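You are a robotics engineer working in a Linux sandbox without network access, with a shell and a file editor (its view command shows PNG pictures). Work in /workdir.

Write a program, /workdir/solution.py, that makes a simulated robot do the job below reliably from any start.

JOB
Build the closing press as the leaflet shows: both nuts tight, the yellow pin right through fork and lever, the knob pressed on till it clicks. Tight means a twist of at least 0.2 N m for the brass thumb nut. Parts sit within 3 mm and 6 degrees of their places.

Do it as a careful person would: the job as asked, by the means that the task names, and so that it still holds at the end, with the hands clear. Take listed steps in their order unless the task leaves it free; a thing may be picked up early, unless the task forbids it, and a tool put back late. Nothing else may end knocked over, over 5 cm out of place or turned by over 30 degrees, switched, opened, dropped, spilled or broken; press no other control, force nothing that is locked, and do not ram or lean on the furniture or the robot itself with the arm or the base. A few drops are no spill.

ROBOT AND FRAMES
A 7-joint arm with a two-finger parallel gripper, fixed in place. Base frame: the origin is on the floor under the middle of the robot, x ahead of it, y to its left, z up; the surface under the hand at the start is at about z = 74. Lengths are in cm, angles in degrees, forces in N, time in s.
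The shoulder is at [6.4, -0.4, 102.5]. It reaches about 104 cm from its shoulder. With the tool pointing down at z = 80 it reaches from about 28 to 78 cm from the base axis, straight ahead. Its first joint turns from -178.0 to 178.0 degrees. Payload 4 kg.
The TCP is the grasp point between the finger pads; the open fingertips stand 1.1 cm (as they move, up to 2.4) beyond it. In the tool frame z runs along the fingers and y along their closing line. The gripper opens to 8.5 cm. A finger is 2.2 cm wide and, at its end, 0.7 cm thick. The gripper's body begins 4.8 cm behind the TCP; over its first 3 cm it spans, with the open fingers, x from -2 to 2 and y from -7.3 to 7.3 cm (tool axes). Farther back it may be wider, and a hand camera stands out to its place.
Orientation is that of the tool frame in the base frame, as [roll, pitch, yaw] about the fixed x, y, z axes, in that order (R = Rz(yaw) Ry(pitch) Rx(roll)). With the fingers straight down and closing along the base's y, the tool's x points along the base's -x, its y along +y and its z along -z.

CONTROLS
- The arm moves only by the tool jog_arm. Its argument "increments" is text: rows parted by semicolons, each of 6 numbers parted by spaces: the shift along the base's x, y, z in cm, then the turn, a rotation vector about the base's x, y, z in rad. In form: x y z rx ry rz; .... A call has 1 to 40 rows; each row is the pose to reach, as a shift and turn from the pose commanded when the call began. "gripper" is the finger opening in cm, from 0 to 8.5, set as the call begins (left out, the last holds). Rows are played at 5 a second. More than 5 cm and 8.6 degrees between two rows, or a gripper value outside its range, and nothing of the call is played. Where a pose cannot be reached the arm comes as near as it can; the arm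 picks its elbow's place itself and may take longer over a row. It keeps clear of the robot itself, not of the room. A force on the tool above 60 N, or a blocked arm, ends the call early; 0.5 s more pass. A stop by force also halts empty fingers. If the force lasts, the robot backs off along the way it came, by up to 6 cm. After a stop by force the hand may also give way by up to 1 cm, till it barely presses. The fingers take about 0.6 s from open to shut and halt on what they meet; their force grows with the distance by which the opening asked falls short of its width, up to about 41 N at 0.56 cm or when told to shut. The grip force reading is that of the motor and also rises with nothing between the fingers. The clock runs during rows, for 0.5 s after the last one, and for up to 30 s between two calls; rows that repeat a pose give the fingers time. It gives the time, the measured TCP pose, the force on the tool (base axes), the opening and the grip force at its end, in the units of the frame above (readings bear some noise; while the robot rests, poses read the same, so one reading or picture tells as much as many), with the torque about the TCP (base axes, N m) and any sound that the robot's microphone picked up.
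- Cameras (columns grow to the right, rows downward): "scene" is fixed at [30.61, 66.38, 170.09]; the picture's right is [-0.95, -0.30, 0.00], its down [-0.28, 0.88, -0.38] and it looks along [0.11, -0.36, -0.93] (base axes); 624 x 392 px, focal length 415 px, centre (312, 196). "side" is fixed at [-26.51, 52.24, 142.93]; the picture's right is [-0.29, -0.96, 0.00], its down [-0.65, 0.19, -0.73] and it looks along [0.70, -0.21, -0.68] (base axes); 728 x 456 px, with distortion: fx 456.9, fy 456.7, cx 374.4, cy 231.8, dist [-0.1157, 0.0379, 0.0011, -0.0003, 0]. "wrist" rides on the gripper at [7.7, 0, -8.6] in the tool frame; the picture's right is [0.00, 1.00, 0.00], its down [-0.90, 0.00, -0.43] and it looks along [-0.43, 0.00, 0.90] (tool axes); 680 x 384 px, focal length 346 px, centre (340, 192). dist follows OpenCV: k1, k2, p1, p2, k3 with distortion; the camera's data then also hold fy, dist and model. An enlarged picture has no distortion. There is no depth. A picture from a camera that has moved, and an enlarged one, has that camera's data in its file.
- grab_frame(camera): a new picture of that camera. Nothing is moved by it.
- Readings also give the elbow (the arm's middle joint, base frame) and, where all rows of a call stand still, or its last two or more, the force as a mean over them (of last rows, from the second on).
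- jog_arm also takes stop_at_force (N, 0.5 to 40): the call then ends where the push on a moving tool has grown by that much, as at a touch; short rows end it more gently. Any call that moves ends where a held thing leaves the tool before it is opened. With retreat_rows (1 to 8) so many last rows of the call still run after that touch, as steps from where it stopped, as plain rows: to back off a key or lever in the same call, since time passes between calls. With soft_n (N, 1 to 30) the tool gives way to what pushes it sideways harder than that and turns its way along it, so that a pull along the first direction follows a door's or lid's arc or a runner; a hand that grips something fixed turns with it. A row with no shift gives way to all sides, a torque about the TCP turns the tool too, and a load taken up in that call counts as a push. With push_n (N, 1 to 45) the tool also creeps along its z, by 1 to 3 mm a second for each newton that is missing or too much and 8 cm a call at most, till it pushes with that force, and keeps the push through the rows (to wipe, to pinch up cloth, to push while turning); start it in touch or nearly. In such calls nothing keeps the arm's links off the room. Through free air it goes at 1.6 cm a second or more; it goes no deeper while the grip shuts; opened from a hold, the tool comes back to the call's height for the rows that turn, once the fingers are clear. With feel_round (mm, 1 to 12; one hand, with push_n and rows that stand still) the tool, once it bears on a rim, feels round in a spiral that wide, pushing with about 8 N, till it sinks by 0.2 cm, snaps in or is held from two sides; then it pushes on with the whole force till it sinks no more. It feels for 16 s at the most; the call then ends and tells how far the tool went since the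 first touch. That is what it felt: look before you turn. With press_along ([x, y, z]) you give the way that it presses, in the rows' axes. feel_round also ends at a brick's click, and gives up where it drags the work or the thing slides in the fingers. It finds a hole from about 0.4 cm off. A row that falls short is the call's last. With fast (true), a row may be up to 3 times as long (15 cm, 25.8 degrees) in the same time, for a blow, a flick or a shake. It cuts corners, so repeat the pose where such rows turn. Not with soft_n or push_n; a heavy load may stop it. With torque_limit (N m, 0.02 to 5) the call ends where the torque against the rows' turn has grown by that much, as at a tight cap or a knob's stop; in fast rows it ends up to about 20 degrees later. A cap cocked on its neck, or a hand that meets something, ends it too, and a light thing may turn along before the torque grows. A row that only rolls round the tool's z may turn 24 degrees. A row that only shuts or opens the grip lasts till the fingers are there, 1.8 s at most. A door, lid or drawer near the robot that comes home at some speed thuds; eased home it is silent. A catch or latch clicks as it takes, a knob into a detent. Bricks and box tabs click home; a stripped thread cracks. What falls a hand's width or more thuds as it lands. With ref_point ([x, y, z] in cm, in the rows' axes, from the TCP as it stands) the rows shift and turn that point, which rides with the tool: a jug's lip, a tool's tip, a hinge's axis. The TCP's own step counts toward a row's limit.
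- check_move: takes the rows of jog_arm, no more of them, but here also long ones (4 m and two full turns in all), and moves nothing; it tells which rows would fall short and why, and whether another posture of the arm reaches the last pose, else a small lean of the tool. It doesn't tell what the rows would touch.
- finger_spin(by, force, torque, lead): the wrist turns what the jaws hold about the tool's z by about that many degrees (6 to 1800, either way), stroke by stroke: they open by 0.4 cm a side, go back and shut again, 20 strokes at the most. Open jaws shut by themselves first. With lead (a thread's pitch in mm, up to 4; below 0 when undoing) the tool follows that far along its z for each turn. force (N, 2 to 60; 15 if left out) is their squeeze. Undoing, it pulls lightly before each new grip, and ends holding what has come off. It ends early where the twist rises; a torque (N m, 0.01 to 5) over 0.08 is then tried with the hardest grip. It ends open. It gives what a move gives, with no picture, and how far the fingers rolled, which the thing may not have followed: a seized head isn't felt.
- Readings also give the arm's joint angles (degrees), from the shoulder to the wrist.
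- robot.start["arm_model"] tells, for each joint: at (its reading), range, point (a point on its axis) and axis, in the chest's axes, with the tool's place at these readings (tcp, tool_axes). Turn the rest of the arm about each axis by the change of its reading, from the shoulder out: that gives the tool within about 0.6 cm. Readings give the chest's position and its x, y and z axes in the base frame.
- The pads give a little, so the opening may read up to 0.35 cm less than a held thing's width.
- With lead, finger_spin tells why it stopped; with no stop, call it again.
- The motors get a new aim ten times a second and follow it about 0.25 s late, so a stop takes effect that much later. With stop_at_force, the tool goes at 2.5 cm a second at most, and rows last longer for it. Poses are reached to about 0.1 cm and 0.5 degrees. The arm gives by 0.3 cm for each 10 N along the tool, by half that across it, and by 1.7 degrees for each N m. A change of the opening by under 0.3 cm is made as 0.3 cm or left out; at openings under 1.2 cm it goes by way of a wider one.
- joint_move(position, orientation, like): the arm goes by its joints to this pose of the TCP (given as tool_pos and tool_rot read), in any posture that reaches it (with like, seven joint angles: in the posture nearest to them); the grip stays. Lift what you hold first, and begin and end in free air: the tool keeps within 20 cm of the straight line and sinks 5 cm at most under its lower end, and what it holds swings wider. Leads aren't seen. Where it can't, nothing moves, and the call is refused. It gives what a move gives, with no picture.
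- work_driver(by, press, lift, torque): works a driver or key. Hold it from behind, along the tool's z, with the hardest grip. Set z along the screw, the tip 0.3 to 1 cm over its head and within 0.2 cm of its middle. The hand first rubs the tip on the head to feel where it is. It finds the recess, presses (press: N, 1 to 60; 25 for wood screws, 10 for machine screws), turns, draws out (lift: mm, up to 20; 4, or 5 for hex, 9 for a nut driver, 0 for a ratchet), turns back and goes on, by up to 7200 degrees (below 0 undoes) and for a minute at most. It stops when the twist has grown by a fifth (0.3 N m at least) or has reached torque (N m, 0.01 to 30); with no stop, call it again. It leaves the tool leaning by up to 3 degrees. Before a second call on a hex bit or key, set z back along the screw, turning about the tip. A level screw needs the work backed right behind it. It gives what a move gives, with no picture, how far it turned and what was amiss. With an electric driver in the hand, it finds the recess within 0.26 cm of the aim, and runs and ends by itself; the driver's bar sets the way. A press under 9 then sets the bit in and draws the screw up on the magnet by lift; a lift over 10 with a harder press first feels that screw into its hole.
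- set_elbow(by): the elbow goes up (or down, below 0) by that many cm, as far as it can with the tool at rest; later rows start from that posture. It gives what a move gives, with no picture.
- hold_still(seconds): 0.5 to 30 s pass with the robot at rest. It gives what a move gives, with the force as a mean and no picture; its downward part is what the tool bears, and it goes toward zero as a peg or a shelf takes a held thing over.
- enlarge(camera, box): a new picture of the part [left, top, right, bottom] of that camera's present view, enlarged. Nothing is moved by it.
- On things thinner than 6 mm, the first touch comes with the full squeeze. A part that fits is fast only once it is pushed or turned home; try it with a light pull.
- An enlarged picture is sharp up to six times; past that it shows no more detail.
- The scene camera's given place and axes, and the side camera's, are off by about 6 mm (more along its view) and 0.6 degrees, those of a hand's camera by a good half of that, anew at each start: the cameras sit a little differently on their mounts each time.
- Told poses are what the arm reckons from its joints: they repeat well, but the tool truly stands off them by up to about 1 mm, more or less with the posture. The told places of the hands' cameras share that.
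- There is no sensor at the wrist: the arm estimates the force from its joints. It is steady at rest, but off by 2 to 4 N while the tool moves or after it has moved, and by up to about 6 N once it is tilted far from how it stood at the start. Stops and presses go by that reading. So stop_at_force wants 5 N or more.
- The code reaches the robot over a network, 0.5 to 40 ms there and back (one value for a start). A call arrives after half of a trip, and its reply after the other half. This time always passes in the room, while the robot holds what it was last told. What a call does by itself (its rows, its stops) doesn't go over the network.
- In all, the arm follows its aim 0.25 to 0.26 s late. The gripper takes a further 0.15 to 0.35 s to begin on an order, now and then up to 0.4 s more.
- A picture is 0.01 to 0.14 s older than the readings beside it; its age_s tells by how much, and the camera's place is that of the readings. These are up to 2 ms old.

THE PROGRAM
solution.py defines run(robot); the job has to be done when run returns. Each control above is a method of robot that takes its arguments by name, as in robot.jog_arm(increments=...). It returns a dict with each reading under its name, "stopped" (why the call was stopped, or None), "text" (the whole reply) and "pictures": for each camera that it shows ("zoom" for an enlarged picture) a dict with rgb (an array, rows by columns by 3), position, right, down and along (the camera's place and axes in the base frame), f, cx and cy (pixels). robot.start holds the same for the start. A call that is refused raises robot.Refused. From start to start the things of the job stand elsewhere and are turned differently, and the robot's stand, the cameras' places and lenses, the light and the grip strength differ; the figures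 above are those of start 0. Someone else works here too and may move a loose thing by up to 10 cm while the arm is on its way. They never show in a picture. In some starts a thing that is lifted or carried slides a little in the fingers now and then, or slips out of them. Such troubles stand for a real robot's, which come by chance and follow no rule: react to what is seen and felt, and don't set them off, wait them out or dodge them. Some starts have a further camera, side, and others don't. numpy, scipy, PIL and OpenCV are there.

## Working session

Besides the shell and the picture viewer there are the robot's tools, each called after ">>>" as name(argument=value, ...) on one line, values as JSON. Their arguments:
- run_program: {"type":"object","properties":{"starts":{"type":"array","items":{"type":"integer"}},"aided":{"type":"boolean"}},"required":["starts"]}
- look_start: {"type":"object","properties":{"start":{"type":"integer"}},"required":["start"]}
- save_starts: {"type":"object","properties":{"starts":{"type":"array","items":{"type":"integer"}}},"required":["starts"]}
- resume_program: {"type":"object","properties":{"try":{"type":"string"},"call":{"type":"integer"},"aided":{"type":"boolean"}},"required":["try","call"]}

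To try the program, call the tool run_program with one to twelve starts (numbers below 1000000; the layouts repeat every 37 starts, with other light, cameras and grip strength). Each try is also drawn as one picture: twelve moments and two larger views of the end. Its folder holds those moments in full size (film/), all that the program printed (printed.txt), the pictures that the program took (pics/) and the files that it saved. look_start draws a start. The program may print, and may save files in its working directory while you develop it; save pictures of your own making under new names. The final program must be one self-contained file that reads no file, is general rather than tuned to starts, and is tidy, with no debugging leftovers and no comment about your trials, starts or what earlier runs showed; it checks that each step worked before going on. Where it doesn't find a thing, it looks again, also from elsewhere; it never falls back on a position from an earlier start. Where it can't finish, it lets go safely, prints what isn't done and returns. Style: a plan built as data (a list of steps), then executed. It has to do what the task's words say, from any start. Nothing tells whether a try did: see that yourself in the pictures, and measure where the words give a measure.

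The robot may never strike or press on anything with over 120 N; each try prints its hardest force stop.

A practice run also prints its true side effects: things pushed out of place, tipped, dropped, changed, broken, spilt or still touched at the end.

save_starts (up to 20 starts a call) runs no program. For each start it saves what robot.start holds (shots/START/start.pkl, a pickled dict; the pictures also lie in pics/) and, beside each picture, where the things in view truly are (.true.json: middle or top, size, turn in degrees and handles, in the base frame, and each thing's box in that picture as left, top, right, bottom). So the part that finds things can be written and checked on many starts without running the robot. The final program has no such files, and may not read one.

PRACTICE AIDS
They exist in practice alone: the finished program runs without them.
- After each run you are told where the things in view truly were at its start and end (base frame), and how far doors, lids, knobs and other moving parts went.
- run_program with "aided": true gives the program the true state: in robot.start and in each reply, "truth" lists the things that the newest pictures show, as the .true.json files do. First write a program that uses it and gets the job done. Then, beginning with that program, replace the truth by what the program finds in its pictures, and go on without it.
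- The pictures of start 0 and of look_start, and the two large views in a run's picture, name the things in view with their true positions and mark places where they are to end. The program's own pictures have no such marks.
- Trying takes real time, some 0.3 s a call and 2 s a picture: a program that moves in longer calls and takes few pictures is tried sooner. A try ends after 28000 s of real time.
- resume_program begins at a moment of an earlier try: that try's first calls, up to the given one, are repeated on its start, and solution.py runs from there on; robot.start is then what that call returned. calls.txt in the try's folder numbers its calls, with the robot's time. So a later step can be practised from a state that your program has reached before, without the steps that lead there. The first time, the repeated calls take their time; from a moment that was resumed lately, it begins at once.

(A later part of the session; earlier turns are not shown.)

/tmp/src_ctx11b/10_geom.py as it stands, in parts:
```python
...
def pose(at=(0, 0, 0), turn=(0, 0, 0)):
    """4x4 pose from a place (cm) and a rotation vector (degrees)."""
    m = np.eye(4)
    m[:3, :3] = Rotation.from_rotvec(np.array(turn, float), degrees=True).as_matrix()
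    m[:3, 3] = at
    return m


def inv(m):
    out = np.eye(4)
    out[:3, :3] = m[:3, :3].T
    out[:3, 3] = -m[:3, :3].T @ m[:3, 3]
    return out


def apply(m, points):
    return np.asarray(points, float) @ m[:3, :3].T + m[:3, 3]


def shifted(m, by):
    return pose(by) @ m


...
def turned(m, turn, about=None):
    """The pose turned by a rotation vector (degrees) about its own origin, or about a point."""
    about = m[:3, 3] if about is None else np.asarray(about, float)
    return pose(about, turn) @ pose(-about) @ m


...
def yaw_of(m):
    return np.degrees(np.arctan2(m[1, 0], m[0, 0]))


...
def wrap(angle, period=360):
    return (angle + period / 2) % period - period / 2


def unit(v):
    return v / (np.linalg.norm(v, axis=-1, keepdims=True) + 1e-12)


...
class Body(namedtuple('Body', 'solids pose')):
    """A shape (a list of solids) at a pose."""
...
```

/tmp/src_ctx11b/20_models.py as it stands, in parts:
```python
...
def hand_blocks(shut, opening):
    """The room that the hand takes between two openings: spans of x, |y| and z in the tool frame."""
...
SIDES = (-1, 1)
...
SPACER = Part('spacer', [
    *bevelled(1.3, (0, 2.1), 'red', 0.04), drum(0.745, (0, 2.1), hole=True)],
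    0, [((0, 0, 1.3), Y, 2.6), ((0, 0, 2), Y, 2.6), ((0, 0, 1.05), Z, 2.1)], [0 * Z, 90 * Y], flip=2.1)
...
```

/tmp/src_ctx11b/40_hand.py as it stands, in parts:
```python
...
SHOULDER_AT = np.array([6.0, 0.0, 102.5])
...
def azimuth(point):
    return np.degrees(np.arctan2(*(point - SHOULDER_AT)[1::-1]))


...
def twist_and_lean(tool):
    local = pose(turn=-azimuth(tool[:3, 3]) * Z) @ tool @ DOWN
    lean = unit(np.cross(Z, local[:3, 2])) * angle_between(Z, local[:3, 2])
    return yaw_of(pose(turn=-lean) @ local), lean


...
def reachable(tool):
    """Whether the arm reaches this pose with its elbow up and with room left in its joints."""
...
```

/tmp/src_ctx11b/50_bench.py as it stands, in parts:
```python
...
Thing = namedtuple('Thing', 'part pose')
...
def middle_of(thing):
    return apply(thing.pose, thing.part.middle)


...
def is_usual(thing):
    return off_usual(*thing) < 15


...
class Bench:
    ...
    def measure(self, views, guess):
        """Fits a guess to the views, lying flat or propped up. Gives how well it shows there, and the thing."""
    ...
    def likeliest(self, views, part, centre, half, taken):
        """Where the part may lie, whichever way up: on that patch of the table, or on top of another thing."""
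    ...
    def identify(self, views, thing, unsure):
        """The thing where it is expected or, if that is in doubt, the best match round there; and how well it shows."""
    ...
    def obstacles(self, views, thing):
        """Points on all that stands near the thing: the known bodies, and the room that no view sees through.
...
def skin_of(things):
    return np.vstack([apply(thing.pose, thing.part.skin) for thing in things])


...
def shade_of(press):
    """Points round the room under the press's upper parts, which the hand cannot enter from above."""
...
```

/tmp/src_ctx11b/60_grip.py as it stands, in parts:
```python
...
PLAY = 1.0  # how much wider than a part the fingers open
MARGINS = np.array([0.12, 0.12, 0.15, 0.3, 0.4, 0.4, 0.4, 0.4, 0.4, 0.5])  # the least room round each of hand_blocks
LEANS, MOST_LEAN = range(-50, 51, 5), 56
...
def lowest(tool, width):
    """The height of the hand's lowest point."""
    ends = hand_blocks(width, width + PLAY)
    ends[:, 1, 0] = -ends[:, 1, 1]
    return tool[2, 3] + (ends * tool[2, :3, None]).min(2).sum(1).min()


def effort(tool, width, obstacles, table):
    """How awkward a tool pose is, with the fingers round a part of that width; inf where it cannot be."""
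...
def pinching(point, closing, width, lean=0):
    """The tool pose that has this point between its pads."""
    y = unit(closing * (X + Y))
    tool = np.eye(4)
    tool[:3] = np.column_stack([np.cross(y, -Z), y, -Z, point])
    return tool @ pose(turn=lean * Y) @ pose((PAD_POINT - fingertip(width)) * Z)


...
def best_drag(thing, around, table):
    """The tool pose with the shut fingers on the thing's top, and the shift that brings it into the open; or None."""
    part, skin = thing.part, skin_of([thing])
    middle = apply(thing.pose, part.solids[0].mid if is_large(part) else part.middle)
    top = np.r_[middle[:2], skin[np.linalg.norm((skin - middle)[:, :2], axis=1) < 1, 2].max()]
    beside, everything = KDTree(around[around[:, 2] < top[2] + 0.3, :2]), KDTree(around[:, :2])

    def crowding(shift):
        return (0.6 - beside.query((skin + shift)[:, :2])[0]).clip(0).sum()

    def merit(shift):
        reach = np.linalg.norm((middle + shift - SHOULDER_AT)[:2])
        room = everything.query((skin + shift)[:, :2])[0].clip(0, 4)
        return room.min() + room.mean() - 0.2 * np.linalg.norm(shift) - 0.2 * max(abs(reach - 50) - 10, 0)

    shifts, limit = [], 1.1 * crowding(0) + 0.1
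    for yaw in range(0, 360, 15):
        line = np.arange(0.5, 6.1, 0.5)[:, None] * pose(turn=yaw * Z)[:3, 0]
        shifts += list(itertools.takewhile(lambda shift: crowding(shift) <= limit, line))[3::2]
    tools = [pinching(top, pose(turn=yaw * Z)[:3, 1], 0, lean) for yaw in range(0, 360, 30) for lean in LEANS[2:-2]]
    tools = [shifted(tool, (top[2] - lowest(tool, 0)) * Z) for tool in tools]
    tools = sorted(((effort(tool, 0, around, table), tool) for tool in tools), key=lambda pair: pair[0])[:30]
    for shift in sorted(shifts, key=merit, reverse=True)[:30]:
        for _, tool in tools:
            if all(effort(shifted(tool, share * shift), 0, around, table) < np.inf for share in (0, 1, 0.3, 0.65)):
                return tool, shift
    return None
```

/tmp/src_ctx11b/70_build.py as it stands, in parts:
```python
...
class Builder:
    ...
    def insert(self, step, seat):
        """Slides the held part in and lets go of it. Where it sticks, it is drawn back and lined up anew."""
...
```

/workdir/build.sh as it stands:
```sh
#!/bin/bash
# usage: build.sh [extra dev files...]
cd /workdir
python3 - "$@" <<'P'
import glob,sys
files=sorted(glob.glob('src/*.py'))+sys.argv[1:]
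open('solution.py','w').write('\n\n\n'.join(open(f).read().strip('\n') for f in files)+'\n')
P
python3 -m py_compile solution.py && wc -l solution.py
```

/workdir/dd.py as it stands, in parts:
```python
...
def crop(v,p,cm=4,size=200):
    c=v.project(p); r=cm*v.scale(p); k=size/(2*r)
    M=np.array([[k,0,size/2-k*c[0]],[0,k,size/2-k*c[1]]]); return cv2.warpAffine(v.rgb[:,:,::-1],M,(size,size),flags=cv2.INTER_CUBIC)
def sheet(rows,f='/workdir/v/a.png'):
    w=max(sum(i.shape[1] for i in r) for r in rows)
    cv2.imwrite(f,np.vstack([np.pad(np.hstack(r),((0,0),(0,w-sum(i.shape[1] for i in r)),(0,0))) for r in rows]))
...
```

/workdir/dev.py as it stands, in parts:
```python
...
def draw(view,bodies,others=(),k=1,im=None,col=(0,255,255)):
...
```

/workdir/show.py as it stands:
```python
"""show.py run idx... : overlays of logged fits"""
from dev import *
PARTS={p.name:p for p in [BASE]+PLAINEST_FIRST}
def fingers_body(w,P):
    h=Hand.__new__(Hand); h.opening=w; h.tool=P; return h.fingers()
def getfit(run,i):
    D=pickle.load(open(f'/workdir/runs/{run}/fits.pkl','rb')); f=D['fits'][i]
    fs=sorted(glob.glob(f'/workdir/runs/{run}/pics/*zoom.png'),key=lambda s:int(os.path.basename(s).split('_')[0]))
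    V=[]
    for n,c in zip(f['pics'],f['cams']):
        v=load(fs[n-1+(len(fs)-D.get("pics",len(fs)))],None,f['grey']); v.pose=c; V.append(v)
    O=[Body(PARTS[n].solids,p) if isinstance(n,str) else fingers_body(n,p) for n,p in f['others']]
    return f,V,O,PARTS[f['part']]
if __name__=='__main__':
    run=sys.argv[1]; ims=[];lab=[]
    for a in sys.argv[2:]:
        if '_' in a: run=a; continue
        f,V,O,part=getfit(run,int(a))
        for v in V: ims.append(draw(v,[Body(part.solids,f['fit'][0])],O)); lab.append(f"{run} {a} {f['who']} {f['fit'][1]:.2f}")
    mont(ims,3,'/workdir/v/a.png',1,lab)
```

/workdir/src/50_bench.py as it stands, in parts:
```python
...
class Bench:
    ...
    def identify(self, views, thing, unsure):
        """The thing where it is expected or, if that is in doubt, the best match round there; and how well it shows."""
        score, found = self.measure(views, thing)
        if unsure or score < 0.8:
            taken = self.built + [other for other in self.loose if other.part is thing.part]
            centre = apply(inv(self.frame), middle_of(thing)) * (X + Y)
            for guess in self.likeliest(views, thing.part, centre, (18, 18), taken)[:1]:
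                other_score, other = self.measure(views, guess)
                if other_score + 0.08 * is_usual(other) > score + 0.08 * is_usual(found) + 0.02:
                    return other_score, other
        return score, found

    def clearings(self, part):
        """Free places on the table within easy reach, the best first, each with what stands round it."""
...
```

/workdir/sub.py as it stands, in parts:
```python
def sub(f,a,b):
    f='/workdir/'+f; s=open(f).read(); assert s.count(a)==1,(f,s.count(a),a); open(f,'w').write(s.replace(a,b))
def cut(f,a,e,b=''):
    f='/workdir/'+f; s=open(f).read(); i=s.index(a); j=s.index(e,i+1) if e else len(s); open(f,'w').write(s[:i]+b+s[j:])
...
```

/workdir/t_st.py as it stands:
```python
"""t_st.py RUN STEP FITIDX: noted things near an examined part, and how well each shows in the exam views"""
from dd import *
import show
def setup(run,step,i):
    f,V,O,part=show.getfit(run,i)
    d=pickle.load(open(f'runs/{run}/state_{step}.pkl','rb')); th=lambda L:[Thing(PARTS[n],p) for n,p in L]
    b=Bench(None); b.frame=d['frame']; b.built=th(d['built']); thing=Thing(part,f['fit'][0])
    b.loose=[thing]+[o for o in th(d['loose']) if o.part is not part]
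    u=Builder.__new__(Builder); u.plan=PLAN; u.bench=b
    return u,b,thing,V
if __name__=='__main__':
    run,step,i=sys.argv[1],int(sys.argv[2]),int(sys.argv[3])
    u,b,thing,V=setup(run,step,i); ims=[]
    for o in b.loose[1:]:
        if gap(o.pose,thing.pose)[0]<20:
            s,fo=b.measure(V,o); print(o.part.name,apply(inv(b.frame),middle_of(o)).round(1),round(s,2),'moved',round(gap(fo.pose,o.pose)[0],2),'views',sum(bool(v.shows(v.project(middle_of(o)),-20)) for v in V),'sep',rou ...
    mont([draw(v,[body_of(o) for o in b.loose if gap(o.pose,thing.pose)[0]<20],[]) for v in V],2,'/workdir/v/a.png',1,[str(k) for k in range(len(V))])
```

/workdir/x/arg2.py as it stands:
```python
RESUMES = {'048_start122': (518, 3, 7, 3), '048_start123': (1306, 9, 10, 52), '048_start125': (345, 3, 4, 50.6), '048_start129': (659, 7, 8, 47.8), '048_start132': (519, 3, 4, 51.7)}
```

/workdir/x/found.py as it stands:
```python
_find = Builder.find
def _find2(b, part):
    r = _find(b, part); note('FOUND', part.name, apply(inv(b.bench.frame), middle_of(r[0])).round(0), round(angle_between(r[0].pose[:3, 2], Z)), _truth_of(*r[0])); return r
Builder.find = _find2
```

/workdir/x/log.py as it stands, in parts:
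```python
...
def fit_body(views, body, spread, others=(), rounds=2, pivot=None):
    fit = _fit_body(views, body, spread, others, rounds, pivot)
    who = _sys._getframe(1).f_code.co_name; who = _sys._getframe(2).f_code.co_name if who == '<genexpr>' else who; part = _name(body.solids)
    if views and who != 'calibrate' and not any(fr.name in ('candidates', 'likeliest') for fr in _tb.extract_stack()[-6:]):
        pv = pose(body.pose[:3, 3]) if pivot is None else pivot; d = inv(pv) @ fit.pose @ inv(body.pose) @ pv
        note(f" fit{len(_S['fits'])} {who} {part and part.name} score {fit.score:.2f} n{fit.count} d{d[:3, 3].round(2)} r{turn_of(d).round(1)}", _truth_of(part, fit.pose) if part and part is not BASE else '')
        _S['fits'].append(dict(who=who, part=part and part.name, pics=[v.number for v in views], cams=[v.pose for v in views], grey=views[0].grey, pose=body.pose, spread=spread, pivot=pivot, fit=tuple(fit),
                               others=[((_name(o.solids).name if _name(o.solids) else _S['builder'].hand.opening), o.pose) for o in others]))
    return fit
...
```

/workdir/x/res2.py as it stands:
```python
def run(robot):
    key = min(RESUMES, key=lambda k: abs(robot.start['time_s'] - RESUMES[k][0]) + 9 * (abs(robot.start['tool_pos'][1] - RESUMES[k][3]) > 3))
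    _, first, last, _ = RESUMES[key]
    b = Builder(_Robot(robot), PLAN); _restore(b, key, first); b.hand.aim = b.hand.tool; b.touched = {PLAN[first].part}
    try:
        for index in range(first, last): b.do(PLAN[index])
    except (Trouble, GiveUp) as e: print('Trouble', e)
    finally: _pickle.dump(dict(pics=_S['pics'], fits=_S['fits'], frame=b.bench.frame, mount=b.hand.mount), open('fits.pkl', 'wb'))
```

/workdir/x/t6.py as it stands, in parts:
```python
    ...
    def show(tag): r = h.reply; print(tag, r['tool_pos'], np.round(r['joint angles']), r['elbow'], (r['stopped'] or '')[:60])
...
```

View /workdir/v/a.png

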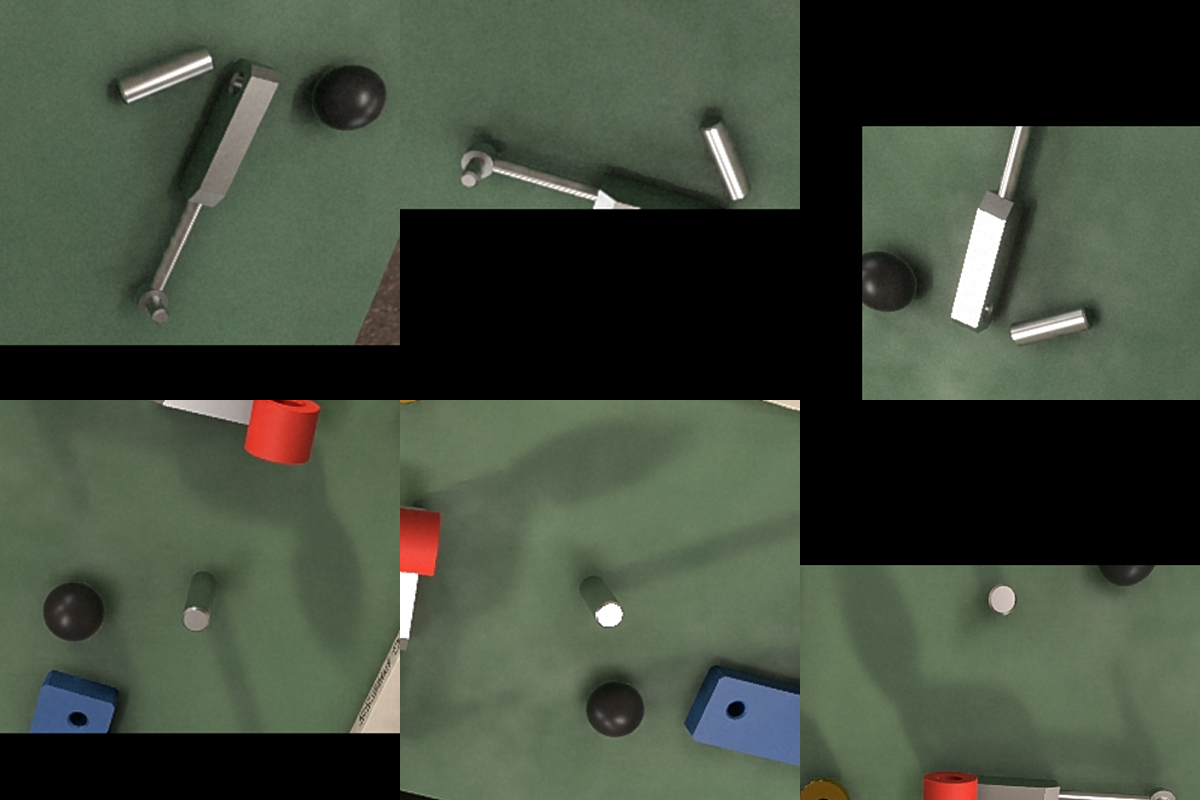

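```bash
cd /workdir && sed -i "s/fr.name in ('candidates', 'likeliest') for/fr.name in ('candidates', 'likeliest', 'has_moved') for/" x/log.py && python3 - <<'E'
from dd import *
import show
ims=[];lab=[]
for run,pat,name in (('056_start134',r'FOUND thumb nut \[-7','thumb nut'),('056_start139',r'FOUND spacer \[ -9','spacer')):
    t=open(f'runs/{run}/log.txt').read(); i=re.search(pat,t).start()
    ks=[int(k) for k in re.findall(rf' fit(\d+) measure {name}',t[:i])]; k=421 if name=='spacer' else ks[-2]
    f,V,O,part=show.getfit(run,k); print(run,k,f['fit'][1])
    for v in V:
        v.rgb=draw(v,[Body(part.solids,f['fit'][0])])[:,:,::-1].copy() if name=='spacer' else v.rgb
        ims.append(crop(v,apply(f['fit'][0],part.middle),7,400))
sheet([ims[:3],ims[3:]])
E
awk '/FOUND spacer \[ -9/{f=1} f' runs/056_start139/log.txt | cut -c1-170 | sed -n '1,14p'; awk '/^STEP 6/{f=1} f' runs/056_start139/log.txt | cut -c1-170 | head -20
```

```text
056_start134 703 0.9262539663545989
056_start139 421 0.5618514949775479
FOUND spacer [ -9. -14.   3.] 90 truth-fit [ 0.21  0.23 -0.06] tilt 90 yaw 54.0
 grip fetch spacer cost 123 pick [ -8.  -5. -35.] place [ 94. -55.  -4.] r 47.904 13327 cpu 0.502
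 fit435 hover spacer score 0.41 n238 d[-0.15  0.08  0.  ] r[ 0.   0.  -0.3] truth-fit [ 0.36  0.14 -0.06] tilt 90 yaw 54.0
 fit436 hover spacer score 0.42 n238 d[-0.15  0.08  0.  ] r[ 0.   0.  -0.2] truth-fit [ 0.36  0.14 -0.06] tilt 90 yaw 54.0
  #281 t529  hover<pinch<take  p[29.21, 41.83, 82.73] F[0.0, -1.6, 3.5] w3.56 q3=24 q7=-28  
  #282 t531  pinch<take<fetch {'stop_at_force': 7} p[29.23, 41.89, 78.5] F[0.5, -2.1, 3.9] w3.56 q3=23 q7=-28  
  #283 t533  grip<pinch<take<fetch {'gripper': 0.0} p[29.23, 41.88, 78.5] F[0.5, -1.9, 4.2] w2.12 q3=23 q7=-28  
  #284 t534  grip<pinch<take<fetch {'gripper': 3.6} p[29.23, 41.88, 78.51] F[0.4, -1.9, 4.3] w3.64 q3=23 q7=-28  
TROUBLE the fingers missed the spacer
  #285 t536  let_go<recover<do  p[29.14, 41.89, 81.05] F[-0.1, -1.9, 1.0] w3.64 q3=23 q7=-28  
 fit437 measure spacer score 0.54 n396 d[-0.19  0.28 -0.01] r[-0.   0.  -1.6] truth-fit [ 0.3   0.15 -0.05] tilt 90 yaw 50.0
 fit438 measure spacer score 0.57 n425 d[ 0.09  0.08 -0.55] r[ 0.8 -0.5 -2.2] truth-fit [0.02 0.35 0.49] tilt 90 yaw 50.0
 fit439 measure spacer score 0.54 n404 d[-0.12  0.09  0.  ] r[-0.  -0.  -0.1] truth-fit [ 0.31  0.13 -0.12] tilt 90 yaw 50.0
 fit440 measure spacer score 0.58 n427 d[-0.09  0.09 -0.47] r[ 0.8 -0.7 -0.7] truth-fit [0.28 0.13 0.35] tilt 90 yaw 50.0
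STEP 6 right spacer call 318
 fit459 measure spacer score 0.43 n367 d[-0.37 -0.05 -0.  ] r[-0.  0.  3.] truth-fit [ 18.85 -17.77   1.95] tilt 90 yaw 50.0
 fit460 measure spacer score 0.46 n342 d[-0.32  0.01 -0.01] r[ 6.7 -2.9  2.3] truth-fit [ 18.81 -17.83   1.95] tilt 90 yaw 50.0
 fit461 measure spacer score 0.54 n373 d[-0.06 -0.01  0.01] r[-0.  -0.  -1.2] truth-fit [ 17.41 -17.48   1.94] tilt 90 yaw 50.0
 fit462 measure spacer score 0.56 n386 d[-0.09 -0.01  0.16] r[ 0.5  0.1 -1.4] truth-fit [ 17.44 -17.48   1.79] tilt 90 yaw 50.0
 fit463 measure spacer score 0.46 n455 d[-0.19  0.27  0.  ] r[0. 0. 0.] truth-fit [ 17.53 -19.98   2.18] tilt 90 yaw 50.0
 fit464 measure spacer score 0.47 n433 d[-0.13  0.28 -0.14] r[-1.4 -2.5 -0. ] truth-fit [ 17.47 -19.99   2.33] tilt 90 yaw 50.0
 fit465 measure spacer score 0.52 n435 d[-0.2  -0.48  0.04] r[ 0.   0.  -1.2] truth-fit [0.08 0.51 1.46] tilt 90 yaw 50.0
 fit466 measure spacer score 0.56 n418 d[-0.11 -0.35  0.22] r[ 6.  -5.1  0.2] truth-fit [-0.01  0.38  1.28] tilt 90 yaw 50.0
 fit467 measure spacer score 0.55 n411 d[-0.    0.01  0.01] r[-0. -0. -0.] truth-fit [0.21 0.25 1.92] tilt 90 yaw 50.0
 fit468 measure spacer score 0.54 n405 d[-0.01  0.01  0.41] r[ 0.6 -0.4 -0.9] truth-fit [0.22 0.24 1.52] tilt 90 yaw 50.0
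GAVE UP the spacer is not to be seen
  #395 t774  let_go<recover  p[2.58, 66.09, 108.14] F[2.8, 1.1, 0.1] w8.51 q3=2 q7=-77  
```

View /workdir/v/a.png

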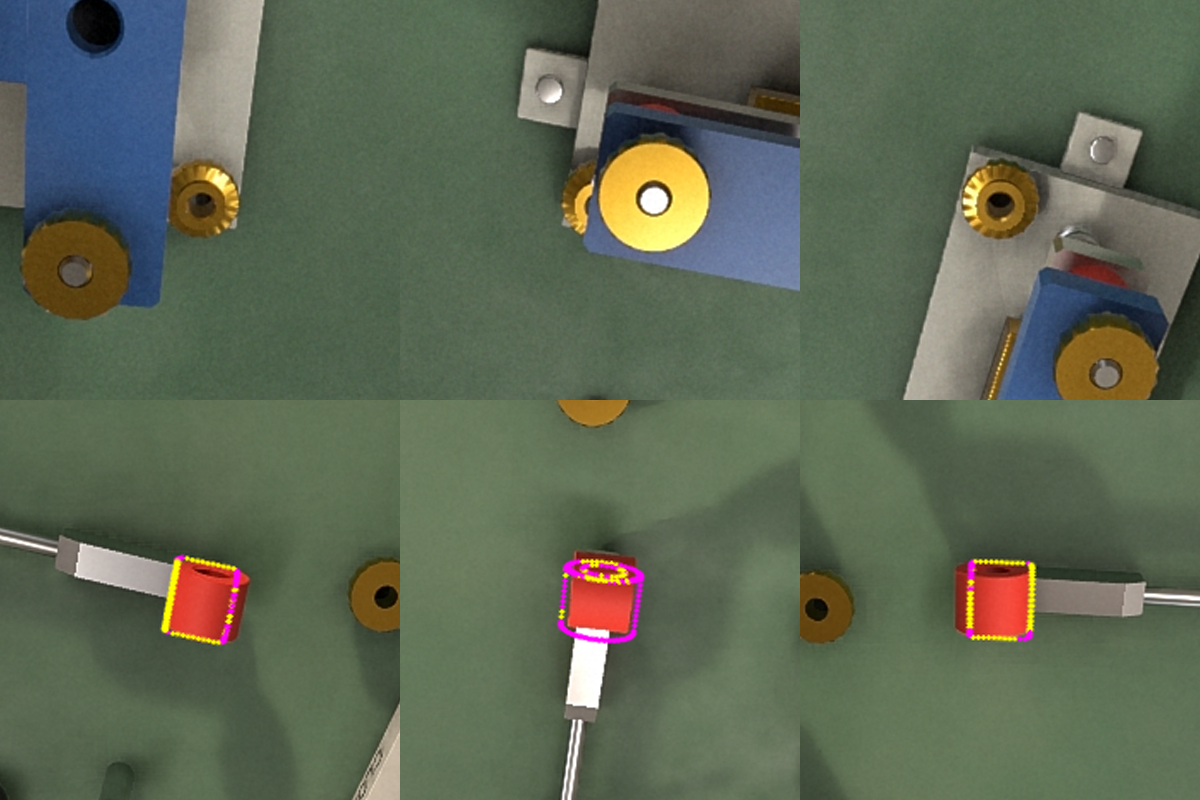

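```bash
cd /workdir && cat > /tmp/t5.py <<'E'
import sys,time; sys.path.insert(0,'/workdir')
from t_st import *
u,b,thing,V=setup('056_start134',9,703)
around=b.obstacles(V,thing); mid=middle_of(thing); print(apply(inv(b.frame),mid),yaw_of(b.frame),azimuth(mid),np.linalg.norm((mid-SHOULDER_AT)[:2]))
skin=skin_of([thing]); top=np.r_[mid[:2],skin[:,2].max()]
press=np.vstack([skin_of(b.built),shade_of(b.built)])
def why(tool,width,pts):
    if not reachable(tool): return 'reach'
    if abs(twist_and_lean(tool)[0])>160: return 'twist'
    blocks=hand_blocks(width,width+PLAY); local=apply(inv(tool),pts); local[:,1]=abs(local[:,1])
    out=np.maximum(blocks[:,None,:,0]-local,local-blocks[:,None,:,1]).clip(0); d=np.sqrt((out**2).sum(2))/MARGINS[:,None]; i=np.unravel_index(d.argmin(),d.shape)
    return 'ok' if d.min()>=1 else f'b{i[0]}'
for name,pts in (('around',around),('press',press)):
    print(name)
    for yaw in range(0,360,30):
        row=[]
        for lean in LEANS[2:-2:2]:
            t=pinching(top,pose(turn=yaw*Z)[:3,1],0,lean); t=shifted(t,(top[2]-lowest(t,0))*Z); row.append(why(t,0,pts))
        print(yaw,round(wrap(yaw-yaw_of(b.frame))),row)
E
python3 /tmp/t5.py
```

```text
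[-6.646 -3.134  2.315] -45.0403702959785 57.03985482179194 54.821496679575176
around
0 45 ['b0', 'b0', 'b0', 'b0', 'b0', 'b0', 'b0', 'b0', 'b0']
30 75 ['b0', 'b0', 'b1', 'b1', 'b1', 'b0', 'b0', 'b0', 'reach']
60 105 ['twist', 'twist', 'twist', 'twist', 'twist', 'twist', 'twist', 'twist', 'reach']
90 135 ['b0', 'b0', 'b0', 'b0', 'b0', 'b0', 'b0', 'b0', 'reach']
120 165 ['b0', 'b0', 'b0', 'b0', 'b0', 'b0', 'b0', 'b0', 'b0']
150 -165 ['b0', 'b0', 'b0', 'b0', 'b0', 'b0', 'b0', 'b0', 'b0']
180 -135 ['b0', 'b0', 'b0', 'b0', 'b0', 'b0', 'b0', 'b0', 'b0']
210 -105 ['reach', 'b0', 'b0', 'b0', 'b1', 'b1', 'b1', 'b0', 'b0']
240 -75 ['reach', 'b0', 'b0', 'b0', 'b0', 'b0', 'b0', 'b0', 'b0']
270 -45 ['reach', 'b0', 'b0', 'b0', 'b0', 'b0', 'b0', 'b0', 'b0']
300 -15 ['b0', 'b0', 'b0', 'b0', 'b0', 'b0', 'b0', 'b0', 'b0']
330 15 ['b0', 'b0', 'b0', 'b0', 'b0', 'b0', 'b0', 'b0', 'b0']
press
0 45 ['b0', 'b0', 'b0', 'b0', 'b0', 'b0', 'b0', 'b0', 'b0']
30 75 ['b0', 'b0', 'b1', 'b1', 'b1', 'b0', 'b0', 'b0', 'reach']
60 105 ['twist', 'twist', 'twist', 'twist', 'twist', 'twist', 'twist', 'twist', 'reach']
90 135 ['b0', 'b0', 'b0', 'b0', 'b0', 'b0', 'b0', 'b0', 'reach']
120 165 ['b0', 'b0', 'b0', 'b0', 'b0', 'b0', 'b0', 'b0', 'b0']
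150 -165 ['b0', 'b0', 'b0', 'b0', 'b0', 'b0', 'b0', 'b0', 'b0']
180 -135 ['b0', 'b0', 'b0', 'b0', 'b0', 'b0', 'b0', 'b0', 'b0']
210 -105 ['reach', 'b0', 'b0', 'b0', 'b1', 'b1', 'b1', 'b0', 'b0']
240 -75 ['reach', 'b0', 'b0', 'b0', 'b0', 'b0', 'b0', 'b0', 'b0']
270 -45 ['reach', 'b0', 'b0', 'b0', 'b0', 'b0', 'b0', 'b0', 'b0']
300 -15 ['b0', 'b0', 'b0', 'b0', 'b0', 'b0', 'b0', 'b0', 'b0']
330 15 ['b0', 'b0', 'b0', 'b0', 'b0', 'b0', 'b0', 'b0', 'b0']
```

```bash
cd /workdir && python3 - <<'E'
from sub import *
cut(R,"""    tools = [pinching(top, pose(turn=yaw * Z)[:3, 1], 0, lean) for yaw""",None,"""    for aside in (0 * X, 0.7 * unit((middle - around[around[:, 2] > top[2] + 0.3][nearest]) * (X + Y))):
        pass
""")
E
cp /tmp/src_ctx11b/60_grip.py src/60_grip.py; python3 - <<'E'
from sub import *
cut(R,"""    tools = [pinching(top, pose(turn=yaw * Z)[:3, 1], 0, lean) for yaw""",None,"""    shifts = sorted(shifts, key=merit, reverse=True)[:30]
    for aside in (0 * X, *(0.7 * side * axis for axis in (X, Y) for side in SIDES)):
        tools = [pinching(top + aside, pose(turn=yaw * Z)[:3, 1], 0, lean)
                 for yaw in range(0, 360, 30) for lean in LEANS[2:-2]]
        tools = [shifted(tool, (top[2] - lowest(tool, 0)) * Z) for tool in tools]
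        tools = sorted(tools, key=lambda tool: effort(tool, 0, around, table))[:30]
        for shift, tool in itertools.product(shifts, tools):
            if all(effort(shifted(tool, share * shift), 0, around, table) < np.inf for share in (0, 1, 0.3, 0.65)):
                return tool, shift
    return None
""")
sub(B,"""            for guess in self.likeliest(views, thing.part, centre, (18, 18), taken)[:1]:
                other_score, other = self.measure(views, guess)
                if other_score + 0.08 * is_usual(other) > score + 0.08 * is_usual(found) + 0.02:
                    return other_score, other
        return score, found
""","""            for guess in self.likeliest(views, thing.part, centre, (18, 18), taken)[:1]:
                for at in (guess.pose, turned(guess.pose, 90 * Z, middle_of(guess))):
                    other_score, other = self.measure(views, Thing(guess.part, at))
                    if other_score + 0.08 * is_usual(other) > score + 0.08 * is_usual(found) + 0.02:
                        score, found = other_score, other
        return score, found
""")
E
cat > /tmp/t6.py <<'E'
import sys,time; sys.path.insert(0,'/workdir')
from t_st import *
u,b,thing,V=setup('056_start134',9,703)
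around=b.obstacles(V,thing); t=time.time(); w=best_drag(thing,around,u.table); print(time.time()-t,w and (apply(inv(b.frame),w[0][:3,3]),np.hstack(twist_and_lean(w[0])),b.frame[:3,:3].T@w[1]))
u,b,thing,V=setup('056_start139',5,421); b.loose=b.loose[1:]
s,x=b.identify(V,thing,True); print(s,middle_of(x),x.pose[:3,2],thing.pose[:3,2])
E
python3 /tmp/t6.py
```

```text
5.108209609985352 (array([-7.279, -4.146,  5.56 ]), array([-27.922,  -9.365, -17.672,   0.   ]), array([-1.549, -5.797,  0.   ]))
0.9402534682697113 [24.554 55.582 74.997] [0. 0. 1.] [-0.596 -0.803  0.   ]
```

```bash
cd /workdir && cat > /tmp/t6.py <<'E'
import sys,time; sys.path.insert(0,'/workdir')
from t_st import *
u,b,thing,V=setup('056_start139',5,421); b.loose=b.loose[1:]+[Thing(SPACER,pose([24.55,55.58,73.95]))]
s,x=b.identify(V,thing,True); print(s,middle_of(x),x.pose[:3,2],thing.pose[:3,2])
E
python3 /tmp/t6.py; for r in 134 139; do tac runs/056_start$r/log.txt | awk '/ let_go<recover<do/{l=$0} /^DROPPED/{print l; print; exit}' | cut -c1-100; done; grep "^STEP 6" runs/056_start139/log.txt; sed -n 319p runs/056_start139/calls.txt | cut -c1-100
```

```text
0.9049600062280296 [30.656 43.461 77.209] [ 0.806 -0.592  0.   ] [-0.596 -0.803  0.   ]
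  #603 t1375  let_go<recover<do  p[36.75, 45.27, 98.93] F[-1.1, 0.3, 0.4] w3.72 q3=10 q7=-16  
DROPPED thumb nut [-6. -3. 20.]
  #261 t490  let_go<recover<do  p[36.57, 48.89, 99.37] F[-0.6, -0.5, -0.5] w3.53 q3=-7 q7=-9  
DROPPED spacer [-8. -5. 21.]
STEP 6 right spacer call 318
319 604.8 s jog_arm
```

```bash
cd /workdir && echo "RESUMES = {'056_start134': (1375, 9, 11, 45.3), '056_start139': (490, 5, 7, 48.9)}" > x/arg2.py && ./build.sh x/log.py x/arg2.py x/found.py x/res2.py
```

```text
2039 solution.py
```

>>> resume_program(try="056_start134", call=603, aided=true)

```text
start 134: the program ran to its end; ended at 1707 s after 109 calls; force stops 0; side effects: none; picture: runs/057_start134/film.png
truly, at the start (base frame, cm): brass die middle [36.2, 36.6, 75.1], turned 28.0 degrees; ram bar middle [24.0, 46.7, 74.7], turned -45.0 degrees; black punch middle [48.7, 50.2, 75.9], turned 124.0 degrees; blue bridge middle [41.4, 23.6, 76.5], turned 38.0 degrees; push rod middle [32.3, 40.2, 75.9], turned -153.0 degrees; steel lever middle [24.2, 38.4, 75.4], turned -130.0 degrees; yellow pivot pin middle [53.4, 37.1, 74.6], turned -77.0 degrees; return spring middle [18.1, 57.1, 76.2], turned 11.0 degrees; red spacer middle [38.1, 67.4, 75.0], turned 73.0 degrees; return spring middle [45.9, 54.7, 76.2], turned 81.0 degrees; red spacer middle [30.9, 60.6, 75.0], turned 112.0 degrees; black ball knob middle [24.2, 31.1, 75.3], turned 129.0 degrees; brass thumb nut middle [34.5, 55.0, 74.7], turned 59.0 degrees; brass thumb nut middle [30.9, 47.4, 74.7], turned -137.0 degrees; red catch cup middle [9.5, 59.0, 76.4], turned -45.0 degrees; grey outlet spout middle [17.4, 66.7, 78.3], turned -45.0 degrees
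truly, at the end (base frame, cm): brass die middle [42.8, 43.5, 75.9], turned 135.0 degrees; ram bar middle [42.8, 43.5, 80.8], turned -45.0 degrees; black punch middle [42.8, 43.6, 80.6], turned 123.0 degrees; blue bridge middle [44.0, 44.7, 86.1], turned -45.0 degrees; push rod middle [29.8, 36.6, 74.6], turned -15.0 degrees; steel lever middle [24.1, 38.3, 75.4], turned -144.0 degrees; yellow pivot pin middle [53.4, 37.1, 74.6], turned -77.0 degrees; return spring middle [38.9, 47.4, 77.8], turned -9.0 degrees; red spacer middle [38.9, 47.4, 82.5], turned 57.0 degrees; return spring middle [46.6, 39.6, 77.8], turned 68.0 degrees; red spacer middle [46.6, 39.6, 82.5], turned 114.0 degrees; black ball knob middle [24.2, 31.1, 75.3], turned 129.0 degrees; brass thumb nut middle [38.9, 47.4, 85.7], turned -28.0 degrees; brass thumb nut middle [35.9, 46.0, 76.3], turned -74.0 degrees; grey outlet spout middle [17.4, 66.7, 78.3], turned -45.0 degrees; pin rack middle [57.6, 32.9, 75.1], turned -45.0 degrees
Trouble the thumb nut does not go into its place
```

>>> resume_program(try="056_start139", call=261, aided=true)

```text
start 139: the program ran to its end; ended at 617 s after 65 calls; force stops 0; side effects: none; picture: runs/058_start139/film.png
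truly, at the start (base frame, cm): brass die middle [66.6, 32.5, 75.1], turned -146.0 degrees; ram bar middle [42.7, 61.2, 74.7], turned 138.0 degrees; black punch middle [59.1, 37.9, 75.9], turned -101.0 degrees; blue bridge middle [45.3, 25.6, 76.5], turned -44.0 degrees; push rod middle [36.6, 36.8, 75.9], turned -13.0 degrees; steel lever middle [27.3, 39.3, 75.4], turned -38.0 degrees; yellow pivot pin middle [51.1, 35.1, 74.6], turned 86.0 degrees; return spring middle [38.0, 57.9, 76.2], turned 105.0 degrees; red spacer middle [20.6, 39.0, 75.0], turned 41.0 degrees; return spring middle [45.9, 38.7, 76.2], turned -141.0 degrees; red spacer middle [24.6, 55.6, 75.0], turned -155.0 degrees; black ball knob middle [35.0, 31.0, 75.3], turned -94.0 degrees; brass thumb nut middle [33.9, 62.6, 74.7], turned 83.0 degrees; brass thumb nut middle [33.7, 49.4, 74.7], turned -50.0 degrees; red catch cup middle [13.1, 62.6, 76.4], turned -45.0 degrees; grey outlet spout middle [21.0, 70.2, 78.3], turned -45.0 degrees
truly, at the end (base frame, cm): brass die middle [46.3, 47.1, 75.9], turned -45.0 degrees; ram bar middle [46.3, 47.0, 80.8], turned 135.0 degrees; black punch middle [46.3, 47.1, 80.6], turned -85.0 degrees; blue bridge middle [45.3, 25.6, 76.5], turned -44.0 degrees; push rod middle [36.6, 36.8, 75.9], turned -13.0 degrees; steel lever middle [27.3, 39.3, 75.4], turned -38.0 degrees; yellow pivot pin middle [51.1, 35.1, 74.6], turned 86.0 degrees; return spring middle [42.4, 51.0, 77.8], turned 87.0 degrees; red spacer middle [42.4, 51.0, 82.5], turned 63.0 degrees; return spring middle [50.2, 43.2, 77.8], turned -164.0 degrees; red spacer middle [50.2, 43.1, 82.5], turned 175.0 degrees; black ball knob middle [35.0, 31.0, 75.3], turned -94.0 degrees; brass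 thumb nut middle [33.9, 62.6, 74.7], turned 83.0 degrees; brass thumb nut middle [33.7, 49.4, 74.7], turned -50.0 degrees; pin rack middle [61.2, 36.4, 75.1], turned -45.0 degrees; leaflet middle [61.8, 64.2, 87.3], turned -40.0 degrees
```

```bash
cd /workdir; cut -c1-190 runs/057_start134/log.txt | sed -n 1,36p
```

```text
STEP 9 right thumb nut call 585
 fit0 measure thumb nut score 0.02 n264 d[ 0.04  0.15 -0.  ] r[0. 0. 0.] truth-fit [ 4.98 -1.61  1.5 ] tilt 180 yaw -74.0
 fit1 measure thumb nut score 0.03 n265 d[-0.38 -0.39  0.06] r[ 0.6 -1.5  0. ] truth-fit [ 5.41 -1.06  1.44] tilt 180 yaw -74.0
 fit2 measure thumb nut score 0.95 n313 d[ 0. -0. -0.] r[0. 0. 0.] truth-fit [ 0.09  0.05 -0.05] tilt 180 yaw -74.0
 fit3 measure thumb nut score 0.95 n333 d[-0. -0.  0.] r[-1.6  0.6 -0. ] truth-fit [ 0.09  0.06 -0.06] tilt 180 yaw -74.0
 fit4 measure thumb nut score 0.95 n313 d[-0.  0.  0.] r[0. 0. 0.] truth-fit [ 0.09  0.05 -0.06] tilt 180 yaw -74.0
 fit5 measure thumb nut score 0.95 n335 d[-0.   -0.    0.02] r[-1.3  0.4 -0. ] truth-fit [ 0.09  0.05 -0.07] tilt 180 yaw -74.0
FOUND thumb nut [-7. -3.  2.] 180 truth-fit [ 0.09  0.05 -0.05] tilt 180 yaw -74.0
 no grip fetch thumb nut
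 no grip shift thumb nut
DRAG thumb nut [-5.2 -3.   0. ]
 fit6 hover thumb nut score 0.00 n0 d[0. 0. 0.] r[0. 0. 0.] truth-fit [ 0.09  0.05 -0.05] tilt 180 yaw -74.0
 fit7 hover thumb nut score 0.00 n0 d[0. 0. 0.] r[0. 0. 0.] truth-fit [ 0.09  0.05 -0.05] tilt 180 yaw -74.0
TROUBLE the thumb nut is no longer where it was
  #594 t1409  let_go<recover<do  p[34.63, 45.68, 83.91] F[-1.2, 0.6, -1.7] w0.0 q3=16 q7=-36  
 fit8 measure thumb nut score 0.90 n243 d[0.04 0.02 0.01] r[0. 0. 0.] truth-fit [ 0.04  0.03 -0.06] tilt 180 yaw -74.0
 fit9 measure thumb nut score 0.90 n253 d[ 0.03 -0.02 -0.01] r[-3.5  0.6 -0. ] truth-fit [ 0.06  0.07 -0.05] tilt 180 yaw -74.0
FOUND thumb nut [-7. -3.  2.] 180 truth-fit [ 0.04  0.03 -0.06] tilt 180 yaw -74.0
 no grip fetch thumb nut
 no grip shift thumb nut
DRAG thumb nut [-5.2 -3.   0. ]
 fit10 hover thumb nut score 0.00 n0 d[0. 0. 0.] r[0. 0. 0.] truth-fit [ 0.04  0.03 -0.06] tilt 180 yaw -74.0
 fit11 hover thumb nut score 0.00 n0 d[0. 0. 0.] r[0. 0. 0.] truth-fit [ 0.04  0.03 -0.06] tilt 180 yaw -74.0
TROUBLE the thumb nut is no longer where it was
  #603 t1435  let_go<recover<do  p[34.64, 45.63, 83.85] F[-1.7, 0.8, -1.2] w0.0 q3=17 q7=-35  
 fit12 measure thumb nut score 0.93 n241 d[-0.02  0.02 -0.05] r[0. 0. 0.] truth-fit [ 0.06  0.01 -0.01] tilt 180 yaw -74.0
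 fit13 measure thumb nut score 0.92 n235 d[-0.01  0.   -0.08] r[-2.1 -0.3  0. ] truth-fit [0.06 0.03 0.03] tilt 180 yaw -74.0
FOUND thumb nut [-7. -3.  2.] 180 truth-fit [ 0.06  0.01 -0.01] tilt 180 yaw -74.0
 no grip fetch thumb nut
 no grip shift thumb nut
DRAG thumb nut [-5.2 -3.   0. ]
 fit14 hover thumb nut score 0.00 n0 d[0. 0. 0.] r[0. 0. 0.] truth-fit [ 0.06  0.01 -0.01] tilt 180 yaw -74.0
 fit15 hover thumb nut score 0.00 n0 d[0. 0. 0.] r[0. 0. 0.] truth-fit [ 0.06  0.01 -0.01] tilt 180 yaw -74.0
TROUBLE the thumb nut is no longer where it was
  #612 t1461  let_go<recover<do  p[34.64, 45.71, 83.85] F[-1.8, 1.3, -0.6] w0.0 q3=17 q7=-34  
 fit16 measure thumb nut score 0.79 n240 d[-0.   -0.   -0.03] r[0. 0. 0.] truth-fit [0.06 0.02 0.02] tilt 180 yaw -74.0
```

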